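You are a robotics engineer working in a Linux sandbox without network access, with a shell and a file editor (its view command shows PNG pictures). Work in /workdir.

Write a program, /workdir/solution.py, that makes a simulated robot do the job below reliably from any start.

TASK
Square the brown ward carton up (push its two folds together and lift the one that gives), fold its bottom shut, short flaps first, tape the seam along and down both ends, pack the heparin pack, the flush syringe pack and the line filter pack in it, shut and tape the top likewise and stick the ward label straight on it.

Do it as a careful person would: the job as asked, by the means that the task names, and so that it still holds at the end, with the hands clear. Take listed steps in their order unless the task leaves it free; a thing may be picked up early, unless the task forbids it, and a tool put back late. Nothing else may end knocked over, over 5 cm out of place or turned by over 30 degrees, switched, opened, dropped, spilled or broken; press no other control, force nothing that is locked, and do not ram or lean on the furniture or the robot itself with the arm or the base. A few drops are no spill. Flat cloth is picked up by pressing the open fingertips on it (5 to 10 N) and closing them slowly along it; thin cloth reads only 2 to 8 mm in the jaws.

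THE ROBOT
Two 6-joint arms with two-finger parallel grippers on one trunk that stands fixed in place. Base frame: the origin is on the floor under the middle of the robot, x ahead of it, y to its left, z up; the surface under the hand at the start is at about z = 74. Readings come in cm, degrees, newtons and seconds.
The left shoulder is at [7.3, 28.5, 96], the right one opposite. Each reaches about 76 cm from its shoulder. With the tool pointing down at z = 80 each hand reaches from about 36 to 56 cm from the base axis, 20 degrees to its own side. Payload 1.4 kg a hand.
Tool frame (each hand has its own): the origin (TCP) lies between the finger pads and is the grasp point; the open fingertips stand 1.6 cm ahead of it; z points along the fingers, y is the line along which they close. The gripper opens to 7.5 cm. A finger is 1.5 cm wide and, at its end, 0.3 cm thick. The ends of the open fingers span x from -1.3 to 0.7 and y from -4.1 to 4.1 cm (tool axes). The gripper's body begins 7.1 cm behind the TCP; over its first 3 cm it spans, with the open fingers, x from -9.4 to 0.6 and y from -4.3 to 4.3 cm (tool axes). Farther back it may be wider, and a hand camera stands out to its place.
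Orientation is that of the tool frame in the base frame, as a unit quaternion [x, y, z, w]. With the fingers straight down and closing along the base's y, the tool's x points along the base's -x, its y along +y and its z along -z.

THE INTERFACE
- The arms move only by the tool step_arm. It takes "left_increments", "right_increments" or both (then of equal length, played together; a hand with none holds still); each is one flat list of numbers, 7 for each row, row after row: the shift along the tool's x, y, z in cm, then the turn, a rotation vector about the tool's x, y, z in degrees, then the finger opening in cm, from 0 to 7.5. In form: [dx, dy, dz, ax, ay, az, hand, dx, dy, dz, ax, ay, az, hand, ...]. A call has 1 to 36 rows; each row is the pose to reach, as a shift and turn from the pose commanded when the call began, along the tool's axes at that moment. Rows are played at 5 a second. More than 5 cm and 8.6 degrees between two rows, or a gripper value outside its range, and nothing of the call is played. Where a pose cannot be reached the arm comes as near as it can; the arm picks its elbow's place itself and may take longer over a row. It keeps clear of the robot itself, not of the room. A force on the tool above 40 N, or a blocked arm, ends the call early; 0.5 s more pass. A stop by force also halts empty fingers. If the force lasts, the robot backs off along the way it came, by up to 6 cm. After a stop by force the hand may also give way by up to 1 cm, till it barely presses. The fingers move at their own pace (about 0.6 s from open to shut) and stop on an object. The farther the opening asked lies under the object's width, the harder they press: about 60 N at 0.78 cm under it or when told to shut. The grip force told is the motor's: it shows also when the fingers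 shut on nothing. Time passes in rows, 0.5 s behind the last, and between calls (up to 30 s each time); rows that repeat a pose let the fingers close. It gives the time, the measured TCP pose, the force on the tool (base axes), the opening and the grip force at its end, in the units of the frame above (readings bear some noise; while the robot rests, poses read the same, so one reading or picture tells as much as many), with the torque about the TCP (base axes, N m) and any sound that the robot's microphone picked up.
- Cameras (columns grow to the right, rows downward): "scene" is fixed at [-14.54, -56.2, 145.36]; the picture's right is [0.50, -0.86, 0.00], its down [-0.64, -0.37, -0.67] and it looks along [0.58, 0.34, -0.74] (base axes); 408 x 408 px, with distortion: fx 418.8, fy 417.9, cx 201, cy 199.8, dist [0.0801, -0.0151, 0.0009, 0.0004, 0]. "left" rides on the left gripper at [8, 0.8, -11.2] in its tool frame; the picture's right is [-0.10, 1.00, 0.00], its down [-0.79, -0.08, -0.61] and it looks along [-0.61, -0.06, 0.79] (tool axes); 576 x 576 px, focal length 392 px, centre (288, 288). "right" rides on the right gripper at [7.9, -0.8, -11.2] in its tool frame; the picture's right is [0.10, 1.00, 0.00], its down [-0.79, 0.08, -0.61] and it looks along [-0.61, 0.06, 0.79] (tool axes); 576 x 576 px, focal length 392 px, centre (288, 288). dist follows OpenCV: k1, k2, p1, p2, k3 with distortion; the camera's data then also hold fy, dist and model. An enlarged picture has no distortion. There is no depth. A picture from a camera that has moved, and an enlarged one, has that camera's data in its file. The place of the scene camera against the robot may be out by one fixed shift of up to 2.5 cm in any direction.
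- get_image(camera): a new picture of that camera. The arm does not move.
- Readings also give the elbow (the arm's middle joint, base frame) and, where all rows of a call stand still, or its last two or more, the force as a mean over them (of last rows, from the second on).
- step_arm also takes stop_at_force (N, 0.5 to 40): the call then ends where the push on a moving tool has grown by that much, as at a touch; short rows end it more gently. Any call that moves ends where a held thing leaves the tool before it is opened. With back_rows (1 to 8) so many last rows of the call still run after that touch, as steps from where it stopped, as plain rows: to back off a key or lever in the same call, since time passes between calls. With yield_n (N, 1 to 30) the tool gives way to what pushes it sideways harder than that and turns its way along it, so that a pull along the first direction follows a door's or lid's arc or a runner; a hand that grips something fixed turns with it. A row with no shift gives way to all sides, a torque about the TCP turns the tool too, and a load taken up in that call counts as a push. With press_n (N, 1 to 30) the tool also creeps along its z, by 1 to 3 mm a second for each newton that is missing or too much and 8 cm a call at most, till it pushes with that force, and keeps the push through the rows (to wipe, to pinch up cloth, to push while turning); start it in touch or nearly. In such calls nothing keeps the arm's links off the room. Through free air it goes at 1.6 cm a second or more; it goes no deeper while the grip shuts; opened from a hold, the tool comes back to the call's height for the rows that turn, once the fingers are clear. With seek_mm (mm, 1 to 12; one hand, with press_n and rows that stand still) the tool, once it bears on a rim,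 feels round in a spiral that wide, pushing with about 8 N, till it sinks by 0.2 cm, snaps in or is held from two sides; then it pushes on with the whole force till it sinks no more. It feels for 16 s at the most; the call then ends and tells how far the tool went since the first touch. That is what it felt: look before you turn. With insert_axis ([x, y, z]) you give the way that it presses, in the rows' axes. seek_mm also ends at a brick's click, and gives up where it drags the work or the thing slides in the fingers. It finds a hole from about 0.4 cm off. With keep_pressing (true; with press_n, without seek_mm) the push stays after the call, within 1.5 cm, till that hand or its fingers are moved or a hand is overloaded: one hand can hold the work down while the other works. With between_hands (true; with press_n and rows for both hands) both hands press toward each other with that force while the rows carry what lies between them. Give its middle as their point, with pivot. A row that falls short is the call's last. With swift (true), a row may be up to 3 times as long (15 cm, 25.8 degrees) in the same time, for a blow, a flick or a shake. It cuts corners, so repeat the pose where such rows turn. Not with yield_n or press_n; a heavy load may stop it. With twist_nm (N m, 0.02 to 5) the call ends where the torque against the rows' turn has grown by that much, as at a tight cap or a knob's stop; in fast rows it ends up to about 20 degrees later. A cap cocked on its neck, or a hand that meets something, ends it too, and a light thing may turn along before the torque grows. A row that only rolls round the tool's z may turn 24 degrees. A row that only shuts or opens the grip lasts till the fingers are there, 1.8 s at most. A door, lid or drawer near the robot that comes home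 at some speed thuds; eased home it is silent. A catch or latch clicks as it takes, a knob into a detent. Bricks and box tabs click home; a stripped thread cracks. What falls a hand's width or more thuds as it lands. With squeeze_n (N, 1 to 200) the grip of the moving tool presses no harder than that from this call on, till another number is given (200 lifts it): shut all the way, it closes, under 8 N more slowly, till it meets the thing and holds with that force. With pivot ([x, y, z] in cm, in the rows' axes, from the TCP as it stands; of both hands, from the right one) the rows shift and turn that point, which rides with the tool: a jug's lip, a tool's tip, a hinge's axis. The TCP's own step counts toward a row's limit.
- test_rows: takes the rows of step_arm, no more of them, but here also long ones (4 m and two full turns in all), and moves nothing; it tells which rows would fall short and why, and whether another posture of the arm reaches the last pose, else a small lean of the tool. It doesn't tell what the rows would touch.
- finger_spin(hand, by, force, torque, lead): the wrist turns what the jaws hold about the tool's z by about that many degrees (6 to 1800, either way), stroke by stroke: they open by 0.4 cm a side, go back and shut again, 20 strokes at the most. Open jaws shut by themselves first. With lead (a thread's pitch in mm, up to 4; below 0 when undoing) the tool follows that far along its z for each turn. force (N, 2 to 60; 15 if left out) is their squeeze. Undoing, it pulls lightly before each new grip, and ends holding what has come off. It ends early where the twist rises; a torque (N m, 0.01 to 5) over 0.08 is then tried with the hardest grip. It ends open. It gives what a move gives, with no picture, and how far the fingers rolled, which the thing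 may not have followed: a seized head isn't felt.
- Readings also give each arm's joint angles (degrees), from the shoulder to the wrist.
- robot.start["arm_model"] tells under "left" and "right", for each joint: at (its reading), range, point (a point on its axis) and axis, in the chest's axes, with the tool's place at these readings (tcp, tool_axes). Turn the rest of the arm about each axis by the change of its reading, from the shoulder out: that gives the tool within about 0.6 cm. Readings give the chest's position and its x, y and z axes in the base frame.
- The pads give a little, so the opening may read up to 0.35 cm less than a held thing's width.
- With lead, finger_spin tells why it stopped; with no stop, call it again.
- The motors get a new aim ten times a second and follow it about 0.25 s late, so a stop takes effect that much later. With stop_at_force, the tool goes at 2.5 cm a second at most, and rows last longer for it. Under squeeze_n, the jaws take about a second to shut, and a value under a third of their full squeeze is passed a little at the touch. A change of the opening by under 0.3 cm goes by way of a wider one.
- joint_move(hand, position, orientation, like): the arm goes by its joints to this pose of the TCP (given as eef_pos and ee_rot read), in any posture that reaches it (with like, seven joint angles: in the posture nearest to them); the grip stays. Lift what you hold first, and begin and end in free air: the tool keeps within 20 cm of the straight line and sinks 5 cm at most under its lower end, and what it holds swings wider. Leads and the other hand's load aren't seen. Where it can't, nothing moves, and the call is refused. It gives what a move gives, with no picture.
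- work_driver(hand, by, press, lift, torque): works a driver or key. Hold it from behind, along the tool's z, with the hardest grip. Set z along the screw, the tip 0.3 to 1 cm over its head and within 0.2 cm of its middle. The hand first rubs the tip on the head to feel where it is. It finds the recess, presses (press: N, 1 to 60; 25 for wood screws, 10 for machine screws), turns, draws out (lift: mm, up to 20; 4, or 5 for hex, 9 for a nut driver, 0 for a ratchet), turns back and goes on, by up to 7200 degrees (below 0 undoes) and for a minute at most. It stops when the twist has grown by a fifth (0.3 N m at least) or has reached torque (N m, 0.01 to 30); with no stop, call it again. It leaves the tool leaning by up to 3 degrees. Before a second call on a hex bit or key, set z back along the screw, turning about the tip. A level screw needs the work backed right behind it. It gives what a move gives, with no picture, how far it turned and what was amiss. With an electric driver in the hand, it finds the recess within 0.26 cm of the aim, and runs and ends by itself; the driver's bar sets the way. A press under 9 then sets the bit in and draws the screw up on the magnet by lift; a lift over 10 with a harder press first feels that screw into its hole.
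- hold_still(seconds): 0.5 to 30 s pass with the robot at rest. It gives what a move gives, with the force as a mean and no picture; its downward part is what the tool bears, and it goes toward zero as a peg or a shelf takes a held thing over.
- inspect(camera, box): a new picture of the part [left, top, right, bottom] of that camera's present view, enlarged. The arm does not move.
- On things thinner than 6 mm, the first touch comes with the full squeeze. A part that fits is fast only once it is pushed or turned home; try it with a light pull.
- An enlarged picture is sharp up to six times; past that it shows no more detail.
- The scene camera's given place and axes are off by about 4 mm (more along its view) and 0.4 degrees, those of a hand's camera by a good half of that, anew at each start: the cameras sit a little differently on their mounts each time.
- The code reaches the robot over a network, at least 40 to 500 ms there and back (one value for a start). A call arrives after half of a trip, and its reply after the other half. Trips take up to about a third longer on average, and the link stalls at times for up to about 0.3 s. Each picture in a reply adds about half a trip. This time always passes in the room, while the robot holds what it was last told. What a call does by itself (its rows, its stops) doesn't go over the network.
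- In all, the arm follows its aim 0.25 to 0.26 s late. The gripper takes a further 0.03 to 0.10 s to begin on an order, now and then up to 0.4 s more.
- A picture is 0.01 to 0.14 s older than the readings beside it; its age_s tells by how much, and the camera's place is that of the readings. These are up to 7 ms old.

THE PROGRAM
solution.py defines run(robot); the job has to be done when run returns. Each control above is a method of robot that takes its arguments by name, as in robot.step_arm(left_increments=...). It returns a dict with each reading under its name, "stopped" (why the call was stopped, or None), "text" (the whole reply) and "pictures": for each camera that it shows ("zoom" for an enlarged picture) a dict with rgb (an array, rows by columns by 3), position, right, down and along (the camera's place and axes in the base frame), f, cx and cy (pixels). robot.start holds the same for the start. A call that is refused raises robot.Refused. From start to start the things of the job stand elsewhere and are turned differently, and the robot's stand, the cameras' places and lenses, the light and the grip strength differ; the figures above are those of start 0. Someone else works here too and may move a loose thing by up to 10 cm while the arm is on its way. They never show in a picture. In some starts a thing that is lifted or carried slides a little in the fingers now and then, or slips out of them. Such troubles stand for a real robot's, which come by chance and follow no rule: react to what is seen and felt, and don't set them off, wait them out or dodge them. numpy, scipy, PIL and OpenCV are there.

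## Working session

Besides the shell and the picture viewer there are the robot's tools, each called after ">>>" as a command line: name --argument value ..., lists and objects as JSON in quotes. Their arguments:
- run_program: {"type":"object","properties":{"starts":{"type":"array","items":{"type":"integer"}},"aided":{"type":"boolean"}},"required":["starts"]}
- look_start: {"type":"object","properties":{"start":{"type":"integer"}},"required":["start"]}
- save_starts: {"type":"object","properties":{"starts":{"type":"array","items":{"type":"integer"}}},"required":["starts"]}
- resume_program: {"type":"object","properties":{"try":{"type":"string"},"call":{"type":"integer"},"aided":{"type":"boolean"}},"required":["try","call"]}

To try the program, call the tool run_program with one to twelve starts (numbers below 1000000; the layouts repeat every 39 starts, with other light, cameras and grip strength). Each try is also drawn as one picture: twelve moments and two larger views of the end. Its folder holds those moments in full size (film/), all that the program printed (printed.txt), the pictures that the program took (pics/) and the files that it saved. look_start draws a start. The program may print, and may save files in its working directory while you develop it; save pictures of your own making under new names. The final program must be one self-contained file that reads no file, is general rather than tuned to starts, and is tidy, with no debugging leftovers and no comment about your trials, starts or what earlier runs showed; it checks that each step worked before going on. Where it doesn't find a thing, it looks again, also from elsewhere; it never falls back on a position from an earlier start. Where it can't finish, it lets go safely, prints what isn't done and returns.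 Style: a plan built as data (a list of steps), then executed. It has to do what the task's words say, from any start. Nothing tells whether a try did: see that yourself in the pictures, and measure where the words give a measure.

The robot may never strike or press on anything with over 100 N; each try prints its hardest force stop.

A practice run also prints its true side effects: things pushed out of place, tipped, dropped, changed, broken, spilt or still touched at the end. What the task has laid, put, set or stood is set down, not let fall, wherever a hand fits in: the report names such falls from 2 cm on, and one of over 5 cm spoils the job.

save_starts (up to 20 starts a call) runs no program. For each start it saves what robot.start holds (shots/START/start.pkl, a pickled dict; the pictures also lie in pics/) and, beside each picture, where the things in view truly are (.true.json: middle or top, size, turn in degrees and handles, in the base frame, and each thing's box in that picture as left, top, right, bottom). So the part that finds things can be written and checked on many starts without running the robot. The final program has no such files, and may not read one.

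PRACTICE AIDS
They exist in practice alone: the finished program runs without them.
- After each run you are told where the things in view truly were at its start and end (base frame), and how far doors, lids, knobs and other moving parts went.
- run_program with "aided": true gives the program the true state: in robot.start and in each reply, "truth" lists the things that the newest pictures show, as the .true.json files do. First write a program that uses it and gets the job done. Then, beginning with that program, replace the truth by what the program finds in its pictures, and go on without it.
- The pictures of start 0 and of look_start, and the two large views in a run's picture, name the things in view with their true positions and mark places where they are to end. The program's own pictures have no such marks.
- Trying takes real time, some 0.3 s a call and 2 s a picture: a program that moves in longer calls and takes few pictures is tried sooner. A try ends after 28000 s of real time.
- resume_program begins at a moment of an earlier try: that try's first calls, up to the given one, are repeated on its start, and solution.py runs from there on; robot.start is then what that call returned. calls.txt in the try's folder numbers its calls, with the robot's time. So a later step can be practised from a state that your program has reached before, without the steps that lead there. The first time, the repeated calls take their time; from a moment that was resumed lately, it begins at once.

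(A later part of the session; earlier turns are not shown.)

View /workdir/tmp/m.png

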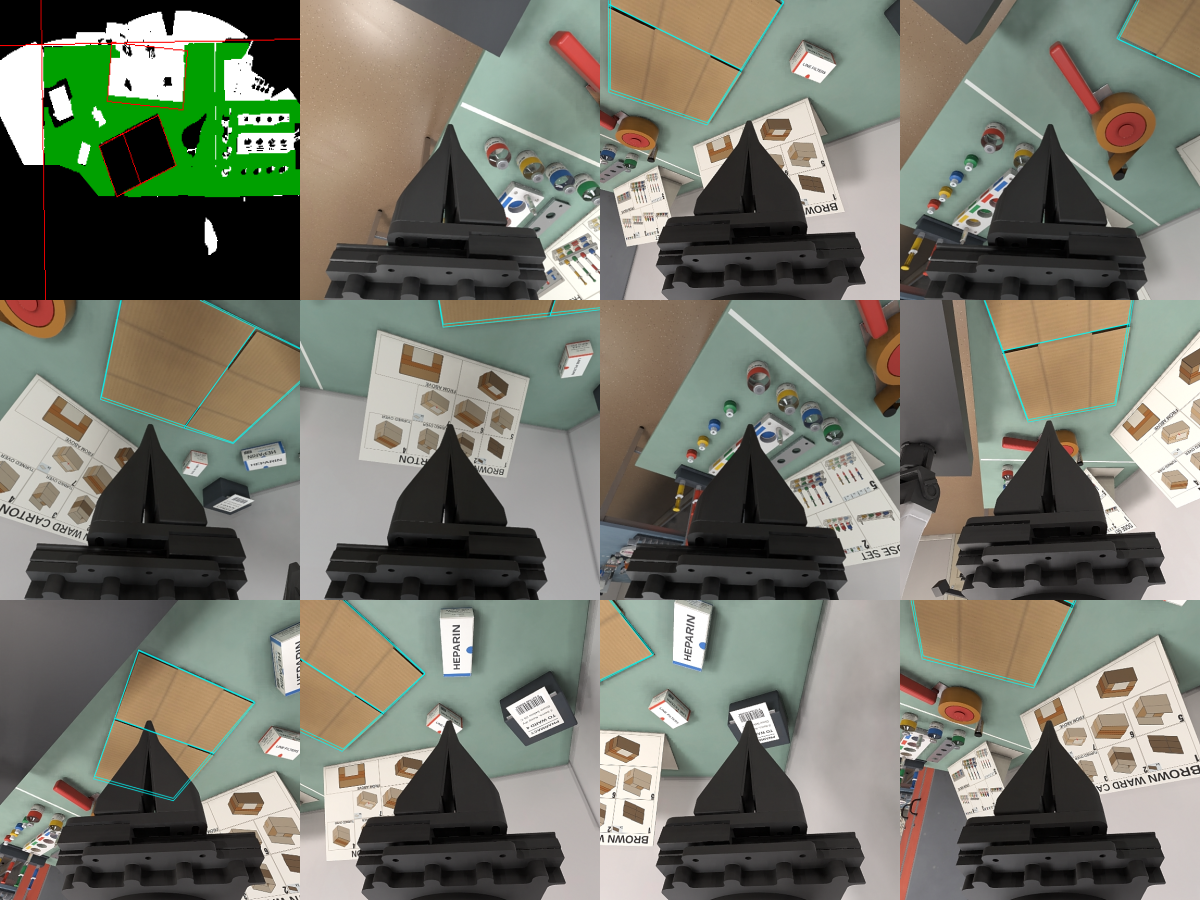

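View /workdir/tmp/m2.png

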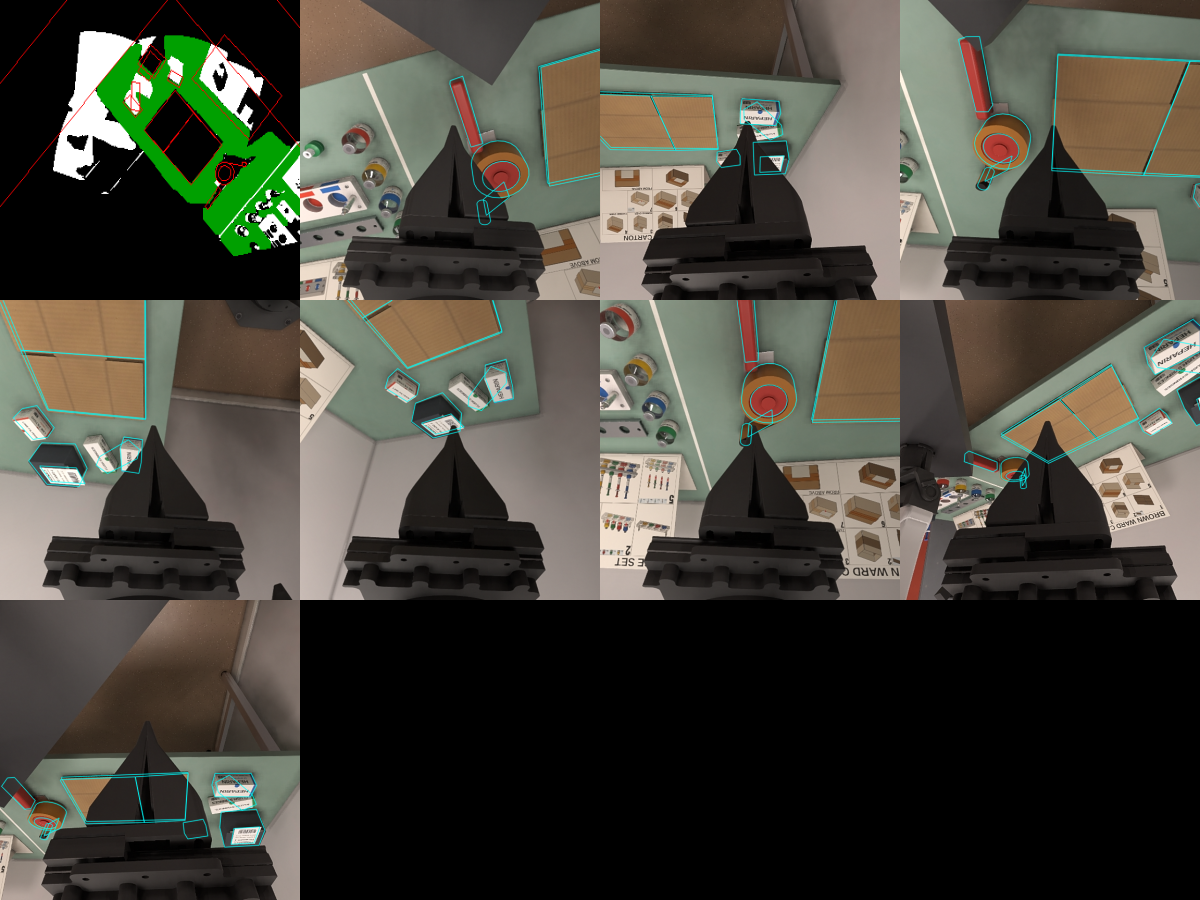

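```bash
cd /workdir && wc -l src/*.py dev/*.py && cat src/a_geometry.py src/b_driver.py
```

```text
  255 src/a_geometry.py
  159 src/b_driver.py
  134 src/c_room.py
  243 src/d_vision.py
  197 src/e_things.py
  126 src/f_scene.py
   95 src/g_slide.py
  177 src/h_square.py
   40 dev/dry.py
   47 dev/fake.py
   70 dev/harness.py
    7 dev/r1.py
    6 dev/v3.py
   20 dev/v4.py
 1576 total
from copy import copy
from functools import lru_cache
from itertools import product

import cv2
import numpy as np
from scipy.linalg import block_diag
from scipy.spatial.distance import cdist

# ---------------------------------------------------------------- geometry (cm, degrees, newtons)

X, Y, Z = np.eye(3)
ZERO = np.zeros(3)
TABLE = 74.0


def unit(v):
    v = np.asarray(v, float)
    return v / np.linalg.norm(v)


def cross(a, b):
    return np.array([a[1] * b[2] - a[2] * b[1], a[2] * b[0] - a[0] * b[2], a[0] * b[1] - a[1] * b[0]])


def sin(deg):
    return np.sin(np.radians(deg))


def cos(deg):
    return np.cos(np.radians(deg))


def wrap(deg, period=360):
    return (deg + period / 2) % period - period / 2


def bearing(v):
    return np.degrees(np.arctan2(v[1], v[0]))


def heading(azimuth, elevation=0):
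    return np.array([cos(azimuth) * cos(elevation), sin(azimuth) * cos(elevation), sin(elevation)])


def turn(vector):
    """Rotation matrix of a rotation vector."""
    return cv2.Rodrigues(np.radians(np.asarray(vector, float)))[0]


def turn_vector(R):
    return np.degrees(cv2.Rodrigues(np.ascontiguousarray(R))[0].ravel())


def axes(z, x=None, y=None):
    """A frame with this z axis, and its x or y axis as near as can be to the given one."""
    z = unit(z)
    if x is None:
        x = cross(y, z)
    x = unit(x - z * np.dot(x, z))
    return np.column_stack([x, cross(z, x), z])


class Pose:
    def __init__(self, p=ZERO, R=np.eye(3)):
        self.p, self.R = np.array(p, float), np.array(R, float)

    def __matmul__(self, other):
        return Pose(self.at(other.p), self.R @ other.R)

    def __add__(self, shift):
        return Pose(self.p + shift, self.R)

    def __sub__(self, shift):
        return Pose(self.p - shift, self.R)

    def at(self, *points):
        """Local points in the outer frame."""
        return np.asarray(points[0] if len(points) == 1 else points, float) @ self.R.T + self.p

    def local(self, points):
        return (np.asarray(points, float) - self.p) @ self.R

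    def inverse(self):
        return Pose(-self.p @ self.R, self.R.T)

    def turned(self, vector, about):
        R = turn(vector)
        return Pose(about + R @ (self.p - about), R @ self.R)

    def toward(self, other, share):
        return Pose(self.p + (other.p - self.p) * share, self.R @ turn(turn_vector(self.R.T @ other.R) * share))

    def gap(self, other):
        return np.linalg.norm(other.p - self.p), np.linalg.norm(turn_vector(self.R.T @ other.R))

    @property
    def yaw(self):
        return bearing(self.R[:, 0])


def level(x, y, z, yaw):
    return Pose([x, y, z], turn(Z * yaw))


def placing(point, R, at):
    """The pose with axes R whose local point 'at' lies on the given point."""
    return Pose(point - R @ at, R)


# ---------------------------------------------------------------- the arms

SIDE = {'left': 1, 'right': -1}
OTHER = {'left': 'right', 'right': 'left'}
LIMITS = np.array([[-148, 173], [-88, 118], [2, 175], [-88, 88], [2, 178], [-118, 118]], float)
STIFFNESS = np.array([400, 400, 300, 14, 14, 10.0])
FLANGE = np.array([[0, 0, 1], [0, 1, 0], [-1, 0, 0]], float)
OPEN = 7.5
TIP = np.array([-0.3, 0, 1.6])


def shoulder(hand):
    return np.array([6, 30 * SIDE[hand], 96.0])


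def forward(hand, q):
    """The tool's pose, and the places of shoulder, elbow and both wrist joints."""
    s = SIDE[hand]
    R = turn(Z * -s * q[0])
    joints = [shoulder(hand) + R @ [2, 0, 0]]
    for angle, link in ((q[1], [0, 0, 26.4]), (q[2] - 90, [24.5, 0, 6]), (q[3], [7.4, 0, 0])):
        R = R @ turn(Y * angle)
        joints.append(joints[-1] + R @ link)
    R = R @ turn(Z * s * (q[4] - 90)) @ turn(X * -s * q[5])
    return Pose(joints[-1] + R @ [16.63, 0, -4.4], R @ FLANGE), joints


def inverse(hand, pose):
    """Joint angles for a pose, and how many degrees they keep from their ends (below 0: out of reach)."""
    s, upper, fore = SIDE[hand], 26.4, 25.22
    w = pose.at(-4.4, 0, -16.63) - shoulder(hand)
    azimuth = bearing(w)
    R = turn(Z * -azimuth) @ pose.R @ FLANGE.T
    yaw = np.degrees(np.arcsin(np.clip(R[1, 0], -1, 1)))
    pitch = (bearing([R[0, 0], -R[2, 0]]) + 90) % 360 - 90
    R = turn(Z * -yaw) @ turn(Y * -pitch) @ R
    out, up = np.hypot(w[0], w[1]) - 2 - 7.4 * cos(pitch), w[2] + 7.4 * sin(pitch)
    span = np.hypot(out, up)
    bend = np.degrees(np.arccos(np.clip((span ** 2 - upper ** 2 - fore ** 2) / (2 * upper * fore), -1, 1)))
    lean = bearing([up, out]) - bearing([upper + fore * cos(bend), fore * sin(bend)])
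    q = np.array([-s * azimuth, lean, bend + 13.76, pitch - lean - bend + 76.24, 90 + s * yaw, -s * bearing(R[1:, 1])])
    return q, min((q - LIMITS[:, 0]).min(), (LIMITS[:, 1] - q).min(), 8 * (upper + fore - span))


def jacobian(hand, q):
    """Shift and turn of the tool for one degree of each joint."""
    here = forward(hand, q)[0]
    moved = [forward(hand, q + step)[0] for step in np.eye(6) * 0.05]
    return np.array([np.r_[m.p - here.p, turn_vector(m.R @ here.R.T)] for m in moved]).T / 0.05


def pushing(hand, pose, force, at=TIP, twist=ZERO):
    """The pose to command so that the soft arm, standing at 'pose', pushes with this force at a point of the tool."""
    q = inverse(hand, pose)[0]
    torque = jacobian(hand, q).T @ np.r_[np.asarray(force) * 0.573, cross(pose.R @ at, force) * 0.01 + twist]
    return forward(hand, q + np.degrees(torque / STIFFNESS))[0]


@lru_cache(64)
def hand_balls(opening):
    """Balls (x, y, z, radius) in the tool frame that fill fingers, gripper and camera."""
    finger = [(-0.3, 0.15, 1.4, 0.2), (0.2, 0.3, 0, 0.4), (-1.2, 0.3, 0, 0.4), (0.1, 0.5, -2.7, 0.5), (-3, 0.6, -1.8, 0.6),
              (-5.2, 0.5, -3.2, 0.5), (-3, 1, -4, 1), (0, 0.6, -5.6, 0.6), (-8.8, 0.6, -6, 0.6), (-4.4, 1.1, -5.6, 1.2)]
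    balls = [(x, s * (opening / 2 + y), z, r) for x, y, z, r in finger for s in (1, -1)]
    balls += [(x, y, -8.6, 1.6) for x in (-7.9, -4.4, -0.9) for y in (-2.8, 0, 2.8)]
    return np.array(balls + [(-4.4, 0, -12.5, 3.3), (2, 0, -11.8, 1.2), (5, 0, -11.8, 1.2), (8.6, 0, -12, 2.3)])


def carried(pose, balls):
    return np.column_stack([pose.at(balls[:, :3]), balls[:, 3]])


def arm_balls(hand, pose, opening, q=None):
    """Balls in the base frame that fill the hand and the arm from its elbow on."""
    _, elbow, pitch, yaw = forward(hand, inverse(hand, pose)[0] if q is None else q)[1]
    links = [(*yaw, 3.9), (*pitch, 4)] + [(*(pitch + (elbow - pitch) * share), 3.5) for share in (0.25, 0.5, 0.75, 1)]
    return np.vstack([carried(pose, hand_balls(opening)), links])


def between(one, other):
    return (cdist(one[:, :3], other[:, :3]) - one[:, None, 3] - other[None, :, 3]).min()


CUBE = np.array([[x, y, z] for x in (-0.5, 0.5) for y in (-0.5, 0.5) for z in (-0.5, 0.5)])


class Box:
    def __init__(self, pose, size):
        self.pose, self.size = pose, np.array(size, float)

    def corners(self):
        return self.pose.at(CUBE * self.size)

    def hides(self, eye, points):
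        """Which of the points lie behind the box as seen from the eye."""
        start = self.pose.local(eye)
        ray = self.pose.local(points) - start + 1e-9
        one, two = (-self.size / 2 - start) / ray, (self.size / 2 - start) / ray
        enters, leaves = np.minimum(one, two).max(axis=1), np.maximum(one, two).min(axis=1)
        return (enters < leaves) & (leaves > 0) & (enters < 1 - 0.6 / np.linalg.norm(ray, axis=1))

    def balls(self, step=3):
        """Balls that roughly fill the box."""
        radius = min(self.size.min(), step) / 2
        ticks = [np.linspace(radius - side / 2, side / 2 - radius, 1 + int(np.ceil((side - 2 * radius) / step))) for side in self.size]
        return carried(self.pose, np.array([(*point, radius) for point in product(*ticks)]))


class Drum(Box):
    """A cylinder about the z axis."""
    RING = np.array([[cos(a) / 2, sin(a) / 2, z] for a in range(0, 360, 15) for z in (-0.5, 0.5)])

    def corners(self):
        return self.pose.at(self.RING * self.size)

    def balls(self, step=3):
        radius = min(self.size.min(), step) / 2
        return carried(self.pose, np.insert(self.RING[::3] * (self.size - 2 * radius), 3, radius, axis=1))


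class Obstacles:
    """Named boxes, to measure the distance to."""

    def __init__(self, boxes, skip=()):
        self.names = [name for name in boxes if not any(word in name for word in skip)]
        self.R = np.array([boxes[name].pose.R for name in self.names])
        self.p = np.array([boxes[name].pose.p for name in self.names])[:, None]
        self.half = np.array([boxes[name].size / 2 for name in self.names])[:, None]
        self.round = np.array([type(boxes[name]) is Drum for name in self.names])

    def gaps(self, balls):
        """The distance from each box to each ball."""
        local = np.abs((balls[:, :3] - self.p) @ self.R)
        local[self.round, :, :2] = np.linalg.norm(local[self.round, :, :2], axis=2, keepdims=True) * [1, 0]
        beyond = local - self.half
        return np.linalg.norm(np.maximum(beyond, 0), axis=2) + np.minimum(beyond.max(axis=2), 0) - balls[:, 3]

    def nearest(self, balls):
        return min(zip(self.gaps(balls).min(axis=1), self.names))


TRUNK = {'crossbar': Box(Pose([4.25, 0, 81.7]), (26.5, 88, 8.5)),
         'mast': Box(Pose([-3, 0, 120]), (10, 10, 80)),
         'left base': Box(Pose([6, 30, 91]), (12, 12, 16)),
         'right base': Box(Pose([6, -30, 91]), (12, 12, 16))}


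# ---------------------------------------------------------------- moving the arms

class Trouble(Exception):
    """A step did not go as planned."""


class Calibration:
    """How far each arm truly stands from its readings: six joints, the camera's mount (turn, shift) and the arm's foot."""
    PART = {'left': slice(0, 15), 'right': slice(15, 30)}
    AT_FIRST = np.tile([1.5, 1, 1, 2.5, 2.5, 2.5] + [0.3] * 3 + [0.25] * 3 + [0.3] * 3, 2)
    DRIFT = np.tile([0.06] * 3 + [0.15] * 3 + [0] * 6 + [0.04] * 3, 2)
    EACH_VIEW = np.array([0.35] * 3 + [0.15] * 3)

    def __init__(self):
        self.offset, self.doubt = np.zeros(30), np.diag(self.AT_FIRST ** 2)

    def true(self, hand, pose, sign=1):
        """The true pose for one that is read; with sign -1, the other way round."""
        offset, q = sign * self.offset[self.PART[hand]], inverse(hand, pose)[0]
        read, true = forward(hand, q)[0], forward(hand, q + offset[:6])[0]
        return Pose(pose.p + true.p - read.p + offset[12:], true.R @ read.R.T @ pose.R)

    def mount(self, hand, given):
        offset = self.offset[self.PART[hand]]
        return Pose(given.p + offset[9:12], turn(offset[6:9]) @ given.R)

    def slopes(self, hand, tool, camera):
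        """How each offset turns a camera about the tool's point, and shifts it."""
        lever = np.radians([cross(axis, tool.p - camera.p) for axis in tool.R.T]).T
        none, slopes = np.zeros((3, 3)), np.zeros((6, 30))
        slopes[:, self.PART[hand]] = np.hstack([np.roll(jacobian(hand, inverse(hand, tool)[0]), 3, axis=0),
                                                np.block([[tool.R, none, none], [lever, tool.R, np.eye(3)]])])
        return slopes


class Arms:
    """Plays paths of (pose, opening) on the robot and keeps track of what was commanded. All poses are true ones."""

    def __init__(self, robot):
        self.robot, self.reading, self.calibration = robot, robot.start, Calibration()
        self.sent = {hand: self.read(hand) for hand in SIDE}
        self.command, self.lag = dict(self.sent), {hand: Pose() for hand in SIDE}
        self.opening = {hand: min(OPEN, self.width(hand) + 0.1) for hand in SIDE}

    def read(self, hand):
        return Pose(self.reading[hand + '_eef_pos'], forward(hand, np.delete(self.reading[hand + '_joint angles'], 2))[0].R)

    def pose(self, hand):
        return self.calibration.true(hand, self.read(hand))

    def width(self, hand):
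        return self.reading[hand + '_gripper_width']

    def call(self, name, **arguments):
        reply = getattr(self.robot, name)(**arguments)
        if 'left_eef_pos' in reply:
            self.reading = reply
        return reply

    def for_motors(self, hand, pose):
        lag = self.lag[hand]
        return self.calibration.true(hand, Pose(pose.p + lag.p, lag.R @ pose.R), -1)

    def take_stock(self, hand):
        """Works out anew which true pose the motors have been sent to."""
        pose, lag = self.calibration.true(hand, self.sent[hand]), self.lag[hand]
        self.command[hand] = Pose(pose.p - lag.p, lag.R.T @ pose.R)

    def rows(self, paths):
        """The paths for the motors, at equal length and in steps that one row can take; short ones where the arms are close."""
        rows, last = {hand: [] for hand in paths}, dict(self.sent)
        for k in range(max(map(len, paths.values()))):
            step = {hand: path[min(k, len(path) - 1)] for hand, path in paths.items()}
            ahead = {**last, **{hand: self.for_motors(hand, pose) for hand, (pose, _) in step.items()}}
            close = between(*(arm_balls(hand, ahead[hand], OPEN) for hand in SIDE)) < 8
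            count = 1 + int(max((np.array(last[hand].gap(ahead[hand])) / ((1.6, 5.2) if close else (4.7, 8.2))).max() for hand in step))
            for hand, (_, opening) in step.items():
                rows[hand] += [(last[hand].toward(ahead[hand], (n + 1) / count), opening) for n in range(count)]
            last = ahead
        return rows

    def play(self, paths, **options):
        """Plays one path for each named hand, together. Returns what was said of it."""
        rows, text = self.rows(paths), ''
        for first in range(0, max(map(len, rows.values())), 36):
            parts = {hand: path[first:first + 36] for hand, path in rows.items()}
            reply = self.call('step_arm', **options, **{
                hand + '_increments': [round(float(number), 4) for pose, opening in part for number in
                                       (*self.sent[hand].local(pose.p), *turn_vector(self.sent[hand].R.T @ pose.R), opening)]
                for hand, part in parts.items()})
            text += reply['text']
            short = [line for line in reply['text'].splitlines() if 'out of reach' in line]
            for hand, part in parts.items():
                self.sent[hand], self.opening[hand] = part[-1]
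                if reply['stopped'] or any(line.startswith(hand) for line in short):
                    self.sent[hand], self.lag[hand] = self.read(hand), Pose()
                self.take_stock(hand)
            if reply['stopped'] or short:
                raise Trouble(reply['stopped'] or short[0])
        self.command.update({hand: path[-1][0] for hand, path in paths.items()})
        return text

    def line(self, hand, *goals, opening=None, speed=3.0, spin=7.0, rows=1):
        """A path of straight pieces from the commanded pose through the goals."""
        path, start = [], self.command[hand]
        opening = self.opening[hand] if opening is None else opening
        for goal in goals:
            length, angle = start.gap(goal)
            count = int(np.ceil(max(rows, length / speed, angle / spin)))
            path += [(start.toward(goal, (k + 1) / count), opening) for k in range(count)]
            start = goal
        return path

    def swing(self, hand, *goals, opening=None):
        """A path through the goals along which the joints turn evenly."""
        path, start = [], self.command[hand]
        opening = self.opening[hand] if opening is None else opening
        for goal in goals:
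            q0, q1 = inverse(hand, start)[0], inverse(hand, goal)[0]
            count = 1
            while True:
                poses = [start] + [forward(hand, q0 + (q1 - q0) * k / count)[0] for k in range(1, count)] + [goal]
                worst = max(max(a.gap(b)[0] / 4.2, a.gap(b)[1] / 7.8) for a, b in zip(poses, poses[1:]))
                if worst <= 1:
                    break
                if count > 150:
                    raise Trouble('no smooth way for the %s hand' % hand)
                count = int(np.ceil(count * worst))
            path += [(pose, opening) for pose in poses[1:]]
            start = goal
        return path

    def move(self, hand, *goals, opening=None, speed=3.0, spin=7.0, rows=1, **options):
        return self.play({hand: self.line(hand, *goals, opening=opening, speed=speed, spin=spin, rows=rows)}, **options)

    def grip(self, hand, opening, squeeze=200):
        self.play({hand: [(self.command[hand], opening)] * 4}, squeeze_n=squeeze)
        return self.width(hand)

    def settle(self, *hands, within=0.15, tries=2):
        """Takes out what the soft joints lag behind the command."""
        for _ in range(tries):
            if all(max(np.array(self.pose(hand).gap(self.command[hand])) / (1, 10)) < within for hand in hands):
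                break
            for hand in hands:
                now, goal, lag = self.pose(hand), self.command[hand], self.lag[hand]
                self.lag[hand] = Pose(lag.p + goal.p - now.p, goal.R @ now.R.T @ lag.R)
            self.play({hand: self.line(hand, self.command[hand]) for hand in hands})

    def touch(self, hand, pose, way, at=TIP):
        """Feels along the way for a surface that is expected at this pose. Returns how much farther on it lies."""
        for depth in np.arange(0.2, 2.3, 0.4):
            self.move(hand, pose + way * depth, speed=0.5)
            reached = (self.pose(hand).at(at) - pose.at(at)) @ way
            if reached < depth - 0.45:
                return reached
        raise Trouble('the %s hand felt nothing where it should have touched' % hand)
```

```bash
cd /workdir && cat src/c_room.py src/d_vision.py
```

```text
# ---------------------------------------------------------------- keeping clear of things

def pointing(azimuth, pitch, roll=0):
    """Tool axes for fingers that point this far below the horizon; without roll the camera hangs under them."""
    return axes(heading(azimuth, -pitch), x=heading(azimuth, -pitch - 90)) @ turn(Z * roll)


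def radial(hand, point):
    return bearing(point - shoulder(hand))


def post(hand, azimuth, reach, height, pitch, roll=0):
    return Pose(shoulder(hand) * [1, 1, 0] + heading(azimuth) * reach + Z * height, pointing(azimuth, pitch, roll))


def postures(hand, point, swings, pitches, rolls=(0,), pitch=None):
    """Tool axes for work at a point, each with a cost for how far it is from the plainest."""
    pitch = np.mean(pitches) if pitch is None else pitch
    return [(abs(a) * 0.008 + abs(p - pitch) * 0.015 + abs(r) * 0.004, pointing(radial(hand, point) + a, p, r))
            for a, p, r in product(swings, pitches, rolls)]


REST = {'left': post('left', -45, 27, 101, 85), 'right': post('right', -60, 20, 98, 96)}
EMPTY = np.zeros((0, 4))


class Mover(Arms):
    """Chooses postures and ways that keep clear of the boxes in self.things."""

    def __init__(self, robot):
        super().__init__(robot)
        self.things, self.load = {}, {hand: EMPTY for hand in SIDE}

    def balls(self, hand, pose=None, opening=None, q=None):
        pose, opening = pose or self.command[hand], self.opening[hand] if opening is None else opening
        return np.vstack([arm_balls(hand, pose, opening, q), carried(pose, self.load[hand])])

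    def gauge(self, hand, opening=None, skip=(), other=None, extra=()):
        """A function that gives the least clearance (cm) of the arm at some poses, and what limits it.

        Five degrees to a joint's end count as 1 cm, and so do 2.5 cm to the other arm."""
        obstacles = Obstacles({**TRUNK, **self.things, **dict(extra), 'table': Box(Pose(Z * (TABLE - 10)), (400, 400, 20))}, skip)
        other = self.balls(OTHER[hand]) if other is None else other

        def room(poses, floor=-99):
            angles, least = [], (99, '')
            for pose in poses:
                q, margin = inverse(hand, pose)
                angles.append(q)
                least = min(least, (margin / 5, 'reach'))
                if least[0] <= floor:
                    return least
            for pose, q in zip(poses, angles):
                balls = self.balls(hand, pose, opening, q)
                least = min(least, obstacles.nearest(balls), (99 if 'arm' in skip else (between(balls, other) - 1) / 2.5, 'arm'))
                if least[0] <= floor:
                    break
            return least
        return room

    def best(self, hand, choices, poses, enough=2.5, **options):
        """Of (cost, choice) pairs the one whose poses have the most room for their cost: (score, choice, room, limit)."""
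        best, gauge = (-99, None, -99, 'reach'), self.gauge(hand, **options)
        for cost, choice in sorted(choices, key=lambda pair: pair[0]):
            if enough - cost <= best[0]:
                break
            room, limit = gauge(poses(choice), best[0] + cost)
            score = min(room, enough, 4 * room - 1.5) - cost
            if score > best[0]:
                best = score, choice, room, limit
        return best

    def choose(self, hand, choices, poses, **options):
        _, choice, room, limit = self.best(hand, choices, poses, **options)
        if room < 0.1:
            raise Trouble('no room for the %s hand (%s)' % (hand, limit))
        return choice

    def route(self, hand, goal, opening=None, skip=()):
        """A path to the goal that keeps clear of everything."""
        start = self.command[hand]
        gauge = self.gauge(hand, max(self.opening[hand], opening or 0), skip)
        want = min(2.5, gauge([start, goal])[0] - 0.3)

        def raised(pose, up, back):
            return pose + (Z * up - pose.R[:, 2] * back)

        lifts = [(0, 0), (5, 0), (0, 6), (6, 6), (12, 0), (12, 8), (20, 6)]
        ways = [(sum(a) + sum(b), [raised(p, *lift) for p, lift in ((start, a), (goal, b)) if any(lift)]) for a in lifts for b in lifts]
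        ways = [way for _, way in sorted(ways, key=lambda pair: pair[0])]
        middle = (inverse(hand, start)[0] + inverse(hand, goal)[0]) / 2
        spread = np.random.default_rng(0).normal(size=(150, 6)) * [20, 25, 25, 25, 20, 30]
        for k, q in enumerate(np.clip(middle + spread, LIMITS[:, 0] + 15, LIMITS[:, 1] - 15)):
            way = ways[k % 25]
            ways.append(way[:1] + [forward(hand, q)[0]] + way[1:])
        best, score = None, -np.inf
        for way in ways:
            if way and gauge(way, max(score, 0))[0] <= max(score, 0):
                continue
            try:
                path = self.swing(hand, *way, goal, opening=opening)
            except Trouble:
                continue
            room = gauge([pose for pose, _ in path], score)[0]
            if room > score:
                best, score = path, room
            if room >= want:
                break
        if score < min(want, 0.5):
            raise Trouble('no free way for the %s hand (%s)' % (hand, gauge([start, goal])[1]))
        return best

    def travel(self, hand, goal, opening=None, skip=()):
        self.lag[hand] = Pose()
        self.take_stock(hand)
        if max(self.command[hand].gap(goal)) < 0.5 and opening in (None, self.opening[hand]):
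            return
        try:
            self.play({hand: self.route(hand, goal, opening, skip)})
        except Trouble as trouble:
            if 'other arm' not in str(trouble):
                raise
            self.move(hand, self.command[hand] + unit(self.command[hand].p - self.command[OTHER[hand]].p) * 3, speed=1)
            self.play({hand: self.route(hand, goal, opening, skip)})

    def arrive(self, hand, goal, opening=None, skip=()):
        self.travel(hand, goal, opening, skip)
        self.settle(hand)

    def rest(self, *hands):
        for hand in hands:
            self.travel(hand, REST[hand])


# ---------------------------------------------------------------- pictures

def ramp(value, low, high):
    return np.clip((value - low) / (high - low), 0, 1)


def sample(image, pixels, outside=0.0):
    pixels = np.asarray(pixels, np.float32)
    return cv2.remap(image, pixels[..., 0], pixels[..., 1], cv2.INTER_LINEAR, borderValue=outside)


class View:
    """A hand camera's picture, split by colour. The hand truly stands a little off its reading: self.error tells how."""

    def __init__(self, picture, hand, read, width, other_balls, calibration, tables):
        self.hand, self.tool, self.rgb = hand, calibration.true(hand, read), picture['rgb']
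        given = Pose(picture['position'], np.column_stack([picture[k] for k in ('right', 'down', 'along')]))
        self.camera = self.tool @ calibration.mount(hand, read.inverse() @ given)
        self.focal, self.centre = picture['f'], np.array([picture['cx'], picture['cy']])
        self.eye, self.error, self.offset = self.camera, np.zeros(6), calibration.offset.copy()
        self.slopes = calibration.slopes(hand, self.tool, self.camera)
        red, green, blue = cv2.split(np.log(cv2.GaussianBlur(self.rgb.astype(np.float32), (0, 0), 0.8) + 1))
        warm, cool, light = red - green, blue - green, (red + green + blue) / 3
        greenish = (warm + cool < -0.12) & (warm < 0) & (cool > -0.3) & (light > 3.8)
        if greenish.sum() > 4000 or hand not in tables:
            tables.setdefault(hand, []).append([np.median(part[greenish]) if greenish.any() else usual
                                                for part, usual in ((warm, -0.12), (cool, -0.09), (light, 4.7))])
        table = np.median(tables[hand], axis=0).astype(np.float32)
        warm, cool, self.light = warm - table[0], cool - table[1], light - table[2]
        lit = ramp(self.light, -1.25, -0.95)
        self.colour = {
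            'table': ramp(np.hypot(warm, cool), 0.13, 0.07) * lit,
            'card': ramp(warm, 0.17, 0.27) * ramp(cool + 0.1 * warm, -0.11, -0.19) * ramp(warm + cool, 0.45, 0.33) * lit,
            'tape': ramp(warm - cool, 0.8, 0.95) * ramp(cool, -0.25, -0.35) * lit,
            'red': ramp(warm + cool, 0.42, 0.6) * lit,
            'green': ramp(warm + cool, -0.2, -0.4) * ramp(cool, 0, -0.1) * lit,
            'blue': ramp(cool - warm, 0.25, 0.45) * ramp(cool, 0.15, 0.25) * lit,
            'white': ramp(np.hypot(warm - 0.17, cool - 0.05), 0.17, 0.11) * ramp(self.light, -0.3, -0.1),
            'dark': 1 - ramp(self.light, -0.85, -0.6)}
        self.colour['pack'] = (1 - self.colour['table']) * (1 - self.colour['card']) * ramp(self.light, -0.85, -0.6)
        plain = self.colour['table'] + self.colour['card'] + self.colour['tape'] + self.colour['red'] < 0.5
        robot = (self.paint([box.corners() for box in TRUNK.values()]) | self.blot(other_balls, 1.5)) & plain
        fingers = self.blot(arm_balls(hand, self.tool, width)[:20], 1.3) & (self.light < -0.7)
        fingers[430:, 40:540] = 1
        robot = cv2.morphologyEx(robot | fingers, cv2.MORPH_OPEN, np.ones((3, 3)))
        self.open = 1 - cv2.dilate(robot, np.ones((5, 5))).astype(np.float32)

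    def blot(self, balls, margin):
        canvas = np.zeros(self.light.shape, np.uint8)
        for ball, place in zip(balls, self.camera.local(balls[:, :3])):
            if place[2] > ball[3] + 1:
                middle = np.clip(self.centre + self.focal * place[:2] / place[2], -5000, 5000)
                radius = self.focal * (ball[3] + margin) * np.linalg.norm(place) / place[2] ** 2 + 8
                cv2.circle(canvas, tuple(int(k) for k in middle), int(min(radius, 3000)), 1, -1)
        return canvas

    def true(self, pose, error=None):
        """Where something that rides on the hand truly is."""
        error = self.error if error is None else error
        return pose.turned(error[:3], self.tool.p) + error[3:]

    def adjust(self, error):
        self.error = np.array(error)
        self.eye = self.true(self.camera)

    def project(self, points, error=None):
        local = (self.eye if error is None else self.true(self.camera, error)).local(points)
        return self.centre + self.focal * local[..., :2] / np.maximum(local[..., 2:], 1)

    def ground(self, pixels, height):
        """Where the rays through these pixels meet a level plane."""
        rays = np.insert((np.asarray(pixels, float) - self.centre) / self.focal, 2, 1, axis=-1) @ self.eye.R.T
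        return self.eye.p + rays * ((height - self.eye.p[2]) / np.minimum(rays[..., 2:], -0.05))

    def outline(self, corners):
        """The outline of a convex body in the picture, cut off in front of the lens."""
        local = self.eye.local(corners)
        front, behind = local[local[:, 2] > 2], local[local[:, 2] <= 2]
        if len(behind) and len(front):
            share = (front[:, None, 2:] - 2) / (front[:, None, 2:] - behind[None, :, 2:])
            front = np.vstack([front, (front[:, None] + (behind[None] - front[:, None]) * share).reshape(-1, 3)])
        return cv2.convexHull(np.float32(self.centre + self.focal * front[:, :2] / front[:, 2:]))[:, 0] if len(front) else None

    def paint(self, bodies, scale=1, inks=None):
        canvas = np.zeros((self.rgb.shape[0] // scale, self.rgb.shape[1] // scale), np.uint8)
        for k, outline in enumerate(map(self.outline, bodies)):
            if outline is not None:
                cv2.fillConvexPoly(canvas, np.int32((outline + 0.5) * 16 / scale - 8), inks[k] if inks else 1, shift=4)
        return canvas

    def evidence(self, colour, scale, screens=()):
        """For each pixel of a smaller picture, how much it speaks for (+1) or against (-1) this colour."""
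        size = self.rgb.shape[1] // scale, self.rgb.shape[0] // scale
        evidence = cv2.resize((2 * self.colour[colour] - 1) * self.open, size, interpolation=cv2.INTER_AREA)
        return np.where(self.paint([box.corners() for box in screens], scale), np.maximum(evidence, 0), evidence)

    def ignore(self, boxes):
        """Takes the pale pixels of these boxes out of the picture."""
        pale = cv2.dilate(np.uint8(self.colour['pack'] > 0.5), np.ones((3, 3)))
        self.open = self.open * (1 - self.paint([box.corners() for box in boxes]) * pale)


def agreement(views, parts, screens=()):
    """How many points of the parts' outline the pictures bear out, and their share of those in view."""
    marks = np.vstack([edge_marks(view, parts, 3, screens) for view in views])
    found = marks[marks[:, 8] == 0, 7] > 0
    return found.sum(), found.sum() / max(1, len(found))


def edge_marks(view, parts, reach, screens=()):
    """Points on the visible edges of the (colour, box) parts, and where the picture has the edge, up to 'reach' pixels off.

    Gives rows of: two corner numbers, the share between them, the edge's normal, the place found and a weight."""
    eye, corners = view.eye, [box.corners() for _, box in parts]
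    covered = {colour: view.paint([c for c, part in zip(corners, parts) if part[0] == colour]).astype(np.float32) for colour, _ in parts}
    steps, marks, first = np.arange(-reach - 3, reach + 4), [], 0
    for (colour, box), points in zip(parts, corners):
        first += len(points)
        depth, pixels = eye.local(points)[:, 2], view.project(points)
        if depth.min() < 1.5:
            continue
        hull = cv2.convexHull(np.float32(pixels), returnPoints=False)[:, 0]
        rows = [(i, j, (k + 0.5) / count) for i, j in zip(hull, np.roll(hull, -1))
                for count in [min(60, int(np.linalg.norm(pixels[i] - pixels[j]) / 7 + 0.4))] for k in range(count)]
        if not rows:
            continue
        rows = np.array(rows)
        i, j, share = rows[:, 0].astype(int), rows[:, 1].astype(int), rows[:, 2:]
        spots = points[i] + (points[j] - points[i]) * share
        place, along = view.project(spots), pixels[j] - pixels[i]
        normal = along[:, ::-1] * [1, -1] / np.linalg.norm(along, axis=1)[:, None]
        normal *= np.sign(((place - pixels.mean(axis=0)) * normal).sum(axis=1))[:, None]
        line = place[:, None] + normal[:, None] * steps[None, :, None]
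        clear = sample(view.open, line) > 0.9
        seen = clear[:, reach:reach + 7].all(axis=1)
        for other in [part[1] for part in parts if part[1] is not box and type(part[1]) is Box] + list(screens):
            seen &= ~other.hides(eye.p, spots)
        inner = sample(covered[colour], line[:, reach + 6:reach + 7])[:, 0] > 0.5
        profile = np.where(inner[:, None], sample(view.light, line) * 5, sample(view.colour[colour], line))
        fall = sum(profile[:, 3 - k:len(steps) - 3 - k] - profile[:, 3 + k:len(steps) - 3 + k] for k in (1, 2, 3)) / 3
        fall = np.where(inner[:, None], np.minimum(np.abs(fall), 0.5) + 0.05 * np.abs(fall), fall)
        fall *= clear[:, :-6] & clear[:, 6:]
        best = np.argmax(fall * (1 - 0.3 * (steps[3:-3] / reach) ** 2), axis=1)
        weight = (fall.max(axis=1) > 0.3) * np.where(inner, 0.4 * (reach < 9), 1)
        found = place + normal * (best - reach)[:, None]
        marks.append(np.column_stack([i + first - len(points), j + first - len(points), share, normal, found, weight, inner])[seen])
    return np.vstack(marks) if marks else np.zeros((0, 9))


class Fit:
    """Fits the numbers of a model so that its edges lie on those of the pictures; with a calibration, also the views' errors."""

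    def __init__(self, views, model, guess, spread, calibration=None, reaches=(14, 9, 6, 4, 3), screens=(), start=None):
        self.views, self.model, count = views, model, len(guess)
        state = np.concatenate([guess if start is None else start] + [view.error for view in views]).astype(float)
        prior, firmness = np.array(guess, float), np.diag(np.array(spread, float) ** -2)
        if calibration:
            links = np.vstack([view.slopes for view in views])
            doubt = calibration.doubt + np.diag(calibration.DRIFT ** 2)
            expected = np.concatenate([view.slopes @ (calibration.offset - view.offset) for view in views])
            scatter = links @ doubt @ links.T + np.diag(np.tile(calibration.EACH_VIEW, len(views)) ** 2)
            prior, firmness = np.r_[prior, expected], block_diag(firmness, np.linalg.inv(scatter))
        free = len(prior)
        for reach in reaches:
            parts = model(state[:count])
            marks = [edge_marks(view, parts, reach, screens) for view in views]
            weight = np.vstack(marks)[:, 7]
            miss = self.misses(state, marks)
            slopes = np.column_stack([(self.misses(state + step, marks) - miss) / 0.01 for step in np.eye(len(state))[:free] * 0.01])
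            for _ in range(4):
                trust = weight / (1 + (miss / (0.4 * reach)) ** 2) ** 1.5 / 16
                curvature = slopes.T * trust @ slopes + firmness
                state[:free] -= np.linalg.solve(curvature, slopes.T * trust @ miss + firmness @ (state[:free] - prior))
                miss = self.misses(state, marks)
            for view, error in zip(views, state[count:].reshape(-1, 6)):
                view.adjust(error)
        left = np.linalg.inv(curvature)
        self.values, self.doubt = state[:count], np.sqrt(np.diag(left))[:count]
        self.count, self.match = agreement(views, model(self.values), screens)
        if calibration:
            gain = doubt @ links.T @ np.linalg.inv(scatter)
            self.learned = calibration.offset + gain @ (state[count:] - expected), doubt - gain @ (scatter - left[count:, count:]) @ gain.T

    def misses(self, state, marks):
        count = len(state) - 6 * len(self.views)
        corners, misses = np.vstack([box.corners() for _, box in self.model(state[:count])]), []
        for view, error, rows in zip(self.views, state[count:].reshape(-1, 6), marks):
            one, two = corners[rows[:, 0].astype(int)], corners[rows[:, 1].astype(int)]
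            misses.append(((view.project(one + (two - one) * rows[:, 2:3], error) - rows[:, 5:7]) * rows[:, 3:5]).sum(axis=1))
        return np.concatenate(misses)


def climb(score, start, steps, rounds=5):
    """A pattern search for the highest score."""
    here, steps = np.array(start, float), np.array(steps, float)
    best = score(here)
    for _ in range(rounds):
        for _ in range(12):
            before = here
            for step in np.diag(steps)[steps > 0]:
                for trial in (here + step, here - step):
                    value = score(trial)
                    if value > best:
                        here, best = trial, value
                        break
            if here is before:
                break
            value = score(2 * here - before)
            if value > best:
                here, best = 2 * here - before, value
        steps = steps / 2
    return best, here


LENS, SIGHT = np.array([8, 0, -11.2]), unit([-0.25, 0, 1])


class Eyes(Mover):
    def __init__(self, robot):
        super().__init__(robot)
        self.tables = {}

    def look(self, *hands):
        return [View(self.call('get_image', camera=hand)['pictures'][hand], hand, self.read(hand), self.width(hand),
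                     arm_balls(OTHER[hand], self.pose(OTHER[hand]), self.width(OTHER[hand])), self.calibration, self.tables)
                for hand in hands]

    def learn(self, fit):
        self.calibration.offset, self.calibration.doubt = fit.learned
        for hand in SIDE:
            self.take_stock(hand)

    def watch(self, hand, target, distance=32, pitch=70, **options):
        """Takes a picture with the target well in view."""
        def poses(choice):
            return [placing(target, choice[0], LENS + SIGHT * choice[1])]

        choices = [(cost + abs(more) * 0.06, (R, distance + more)) for more in (-10, -5, 0, 5, 10, 18)
                   for cost, R in postures(hand, target, range(-30, 31, 15), range(30, 91, 10), range(-60, 61, 30), pitch)]
        self.travel(hand, *poses(self.choose(hand, choices, poses, enough=3, **options)))
        return self.look(hand)
```

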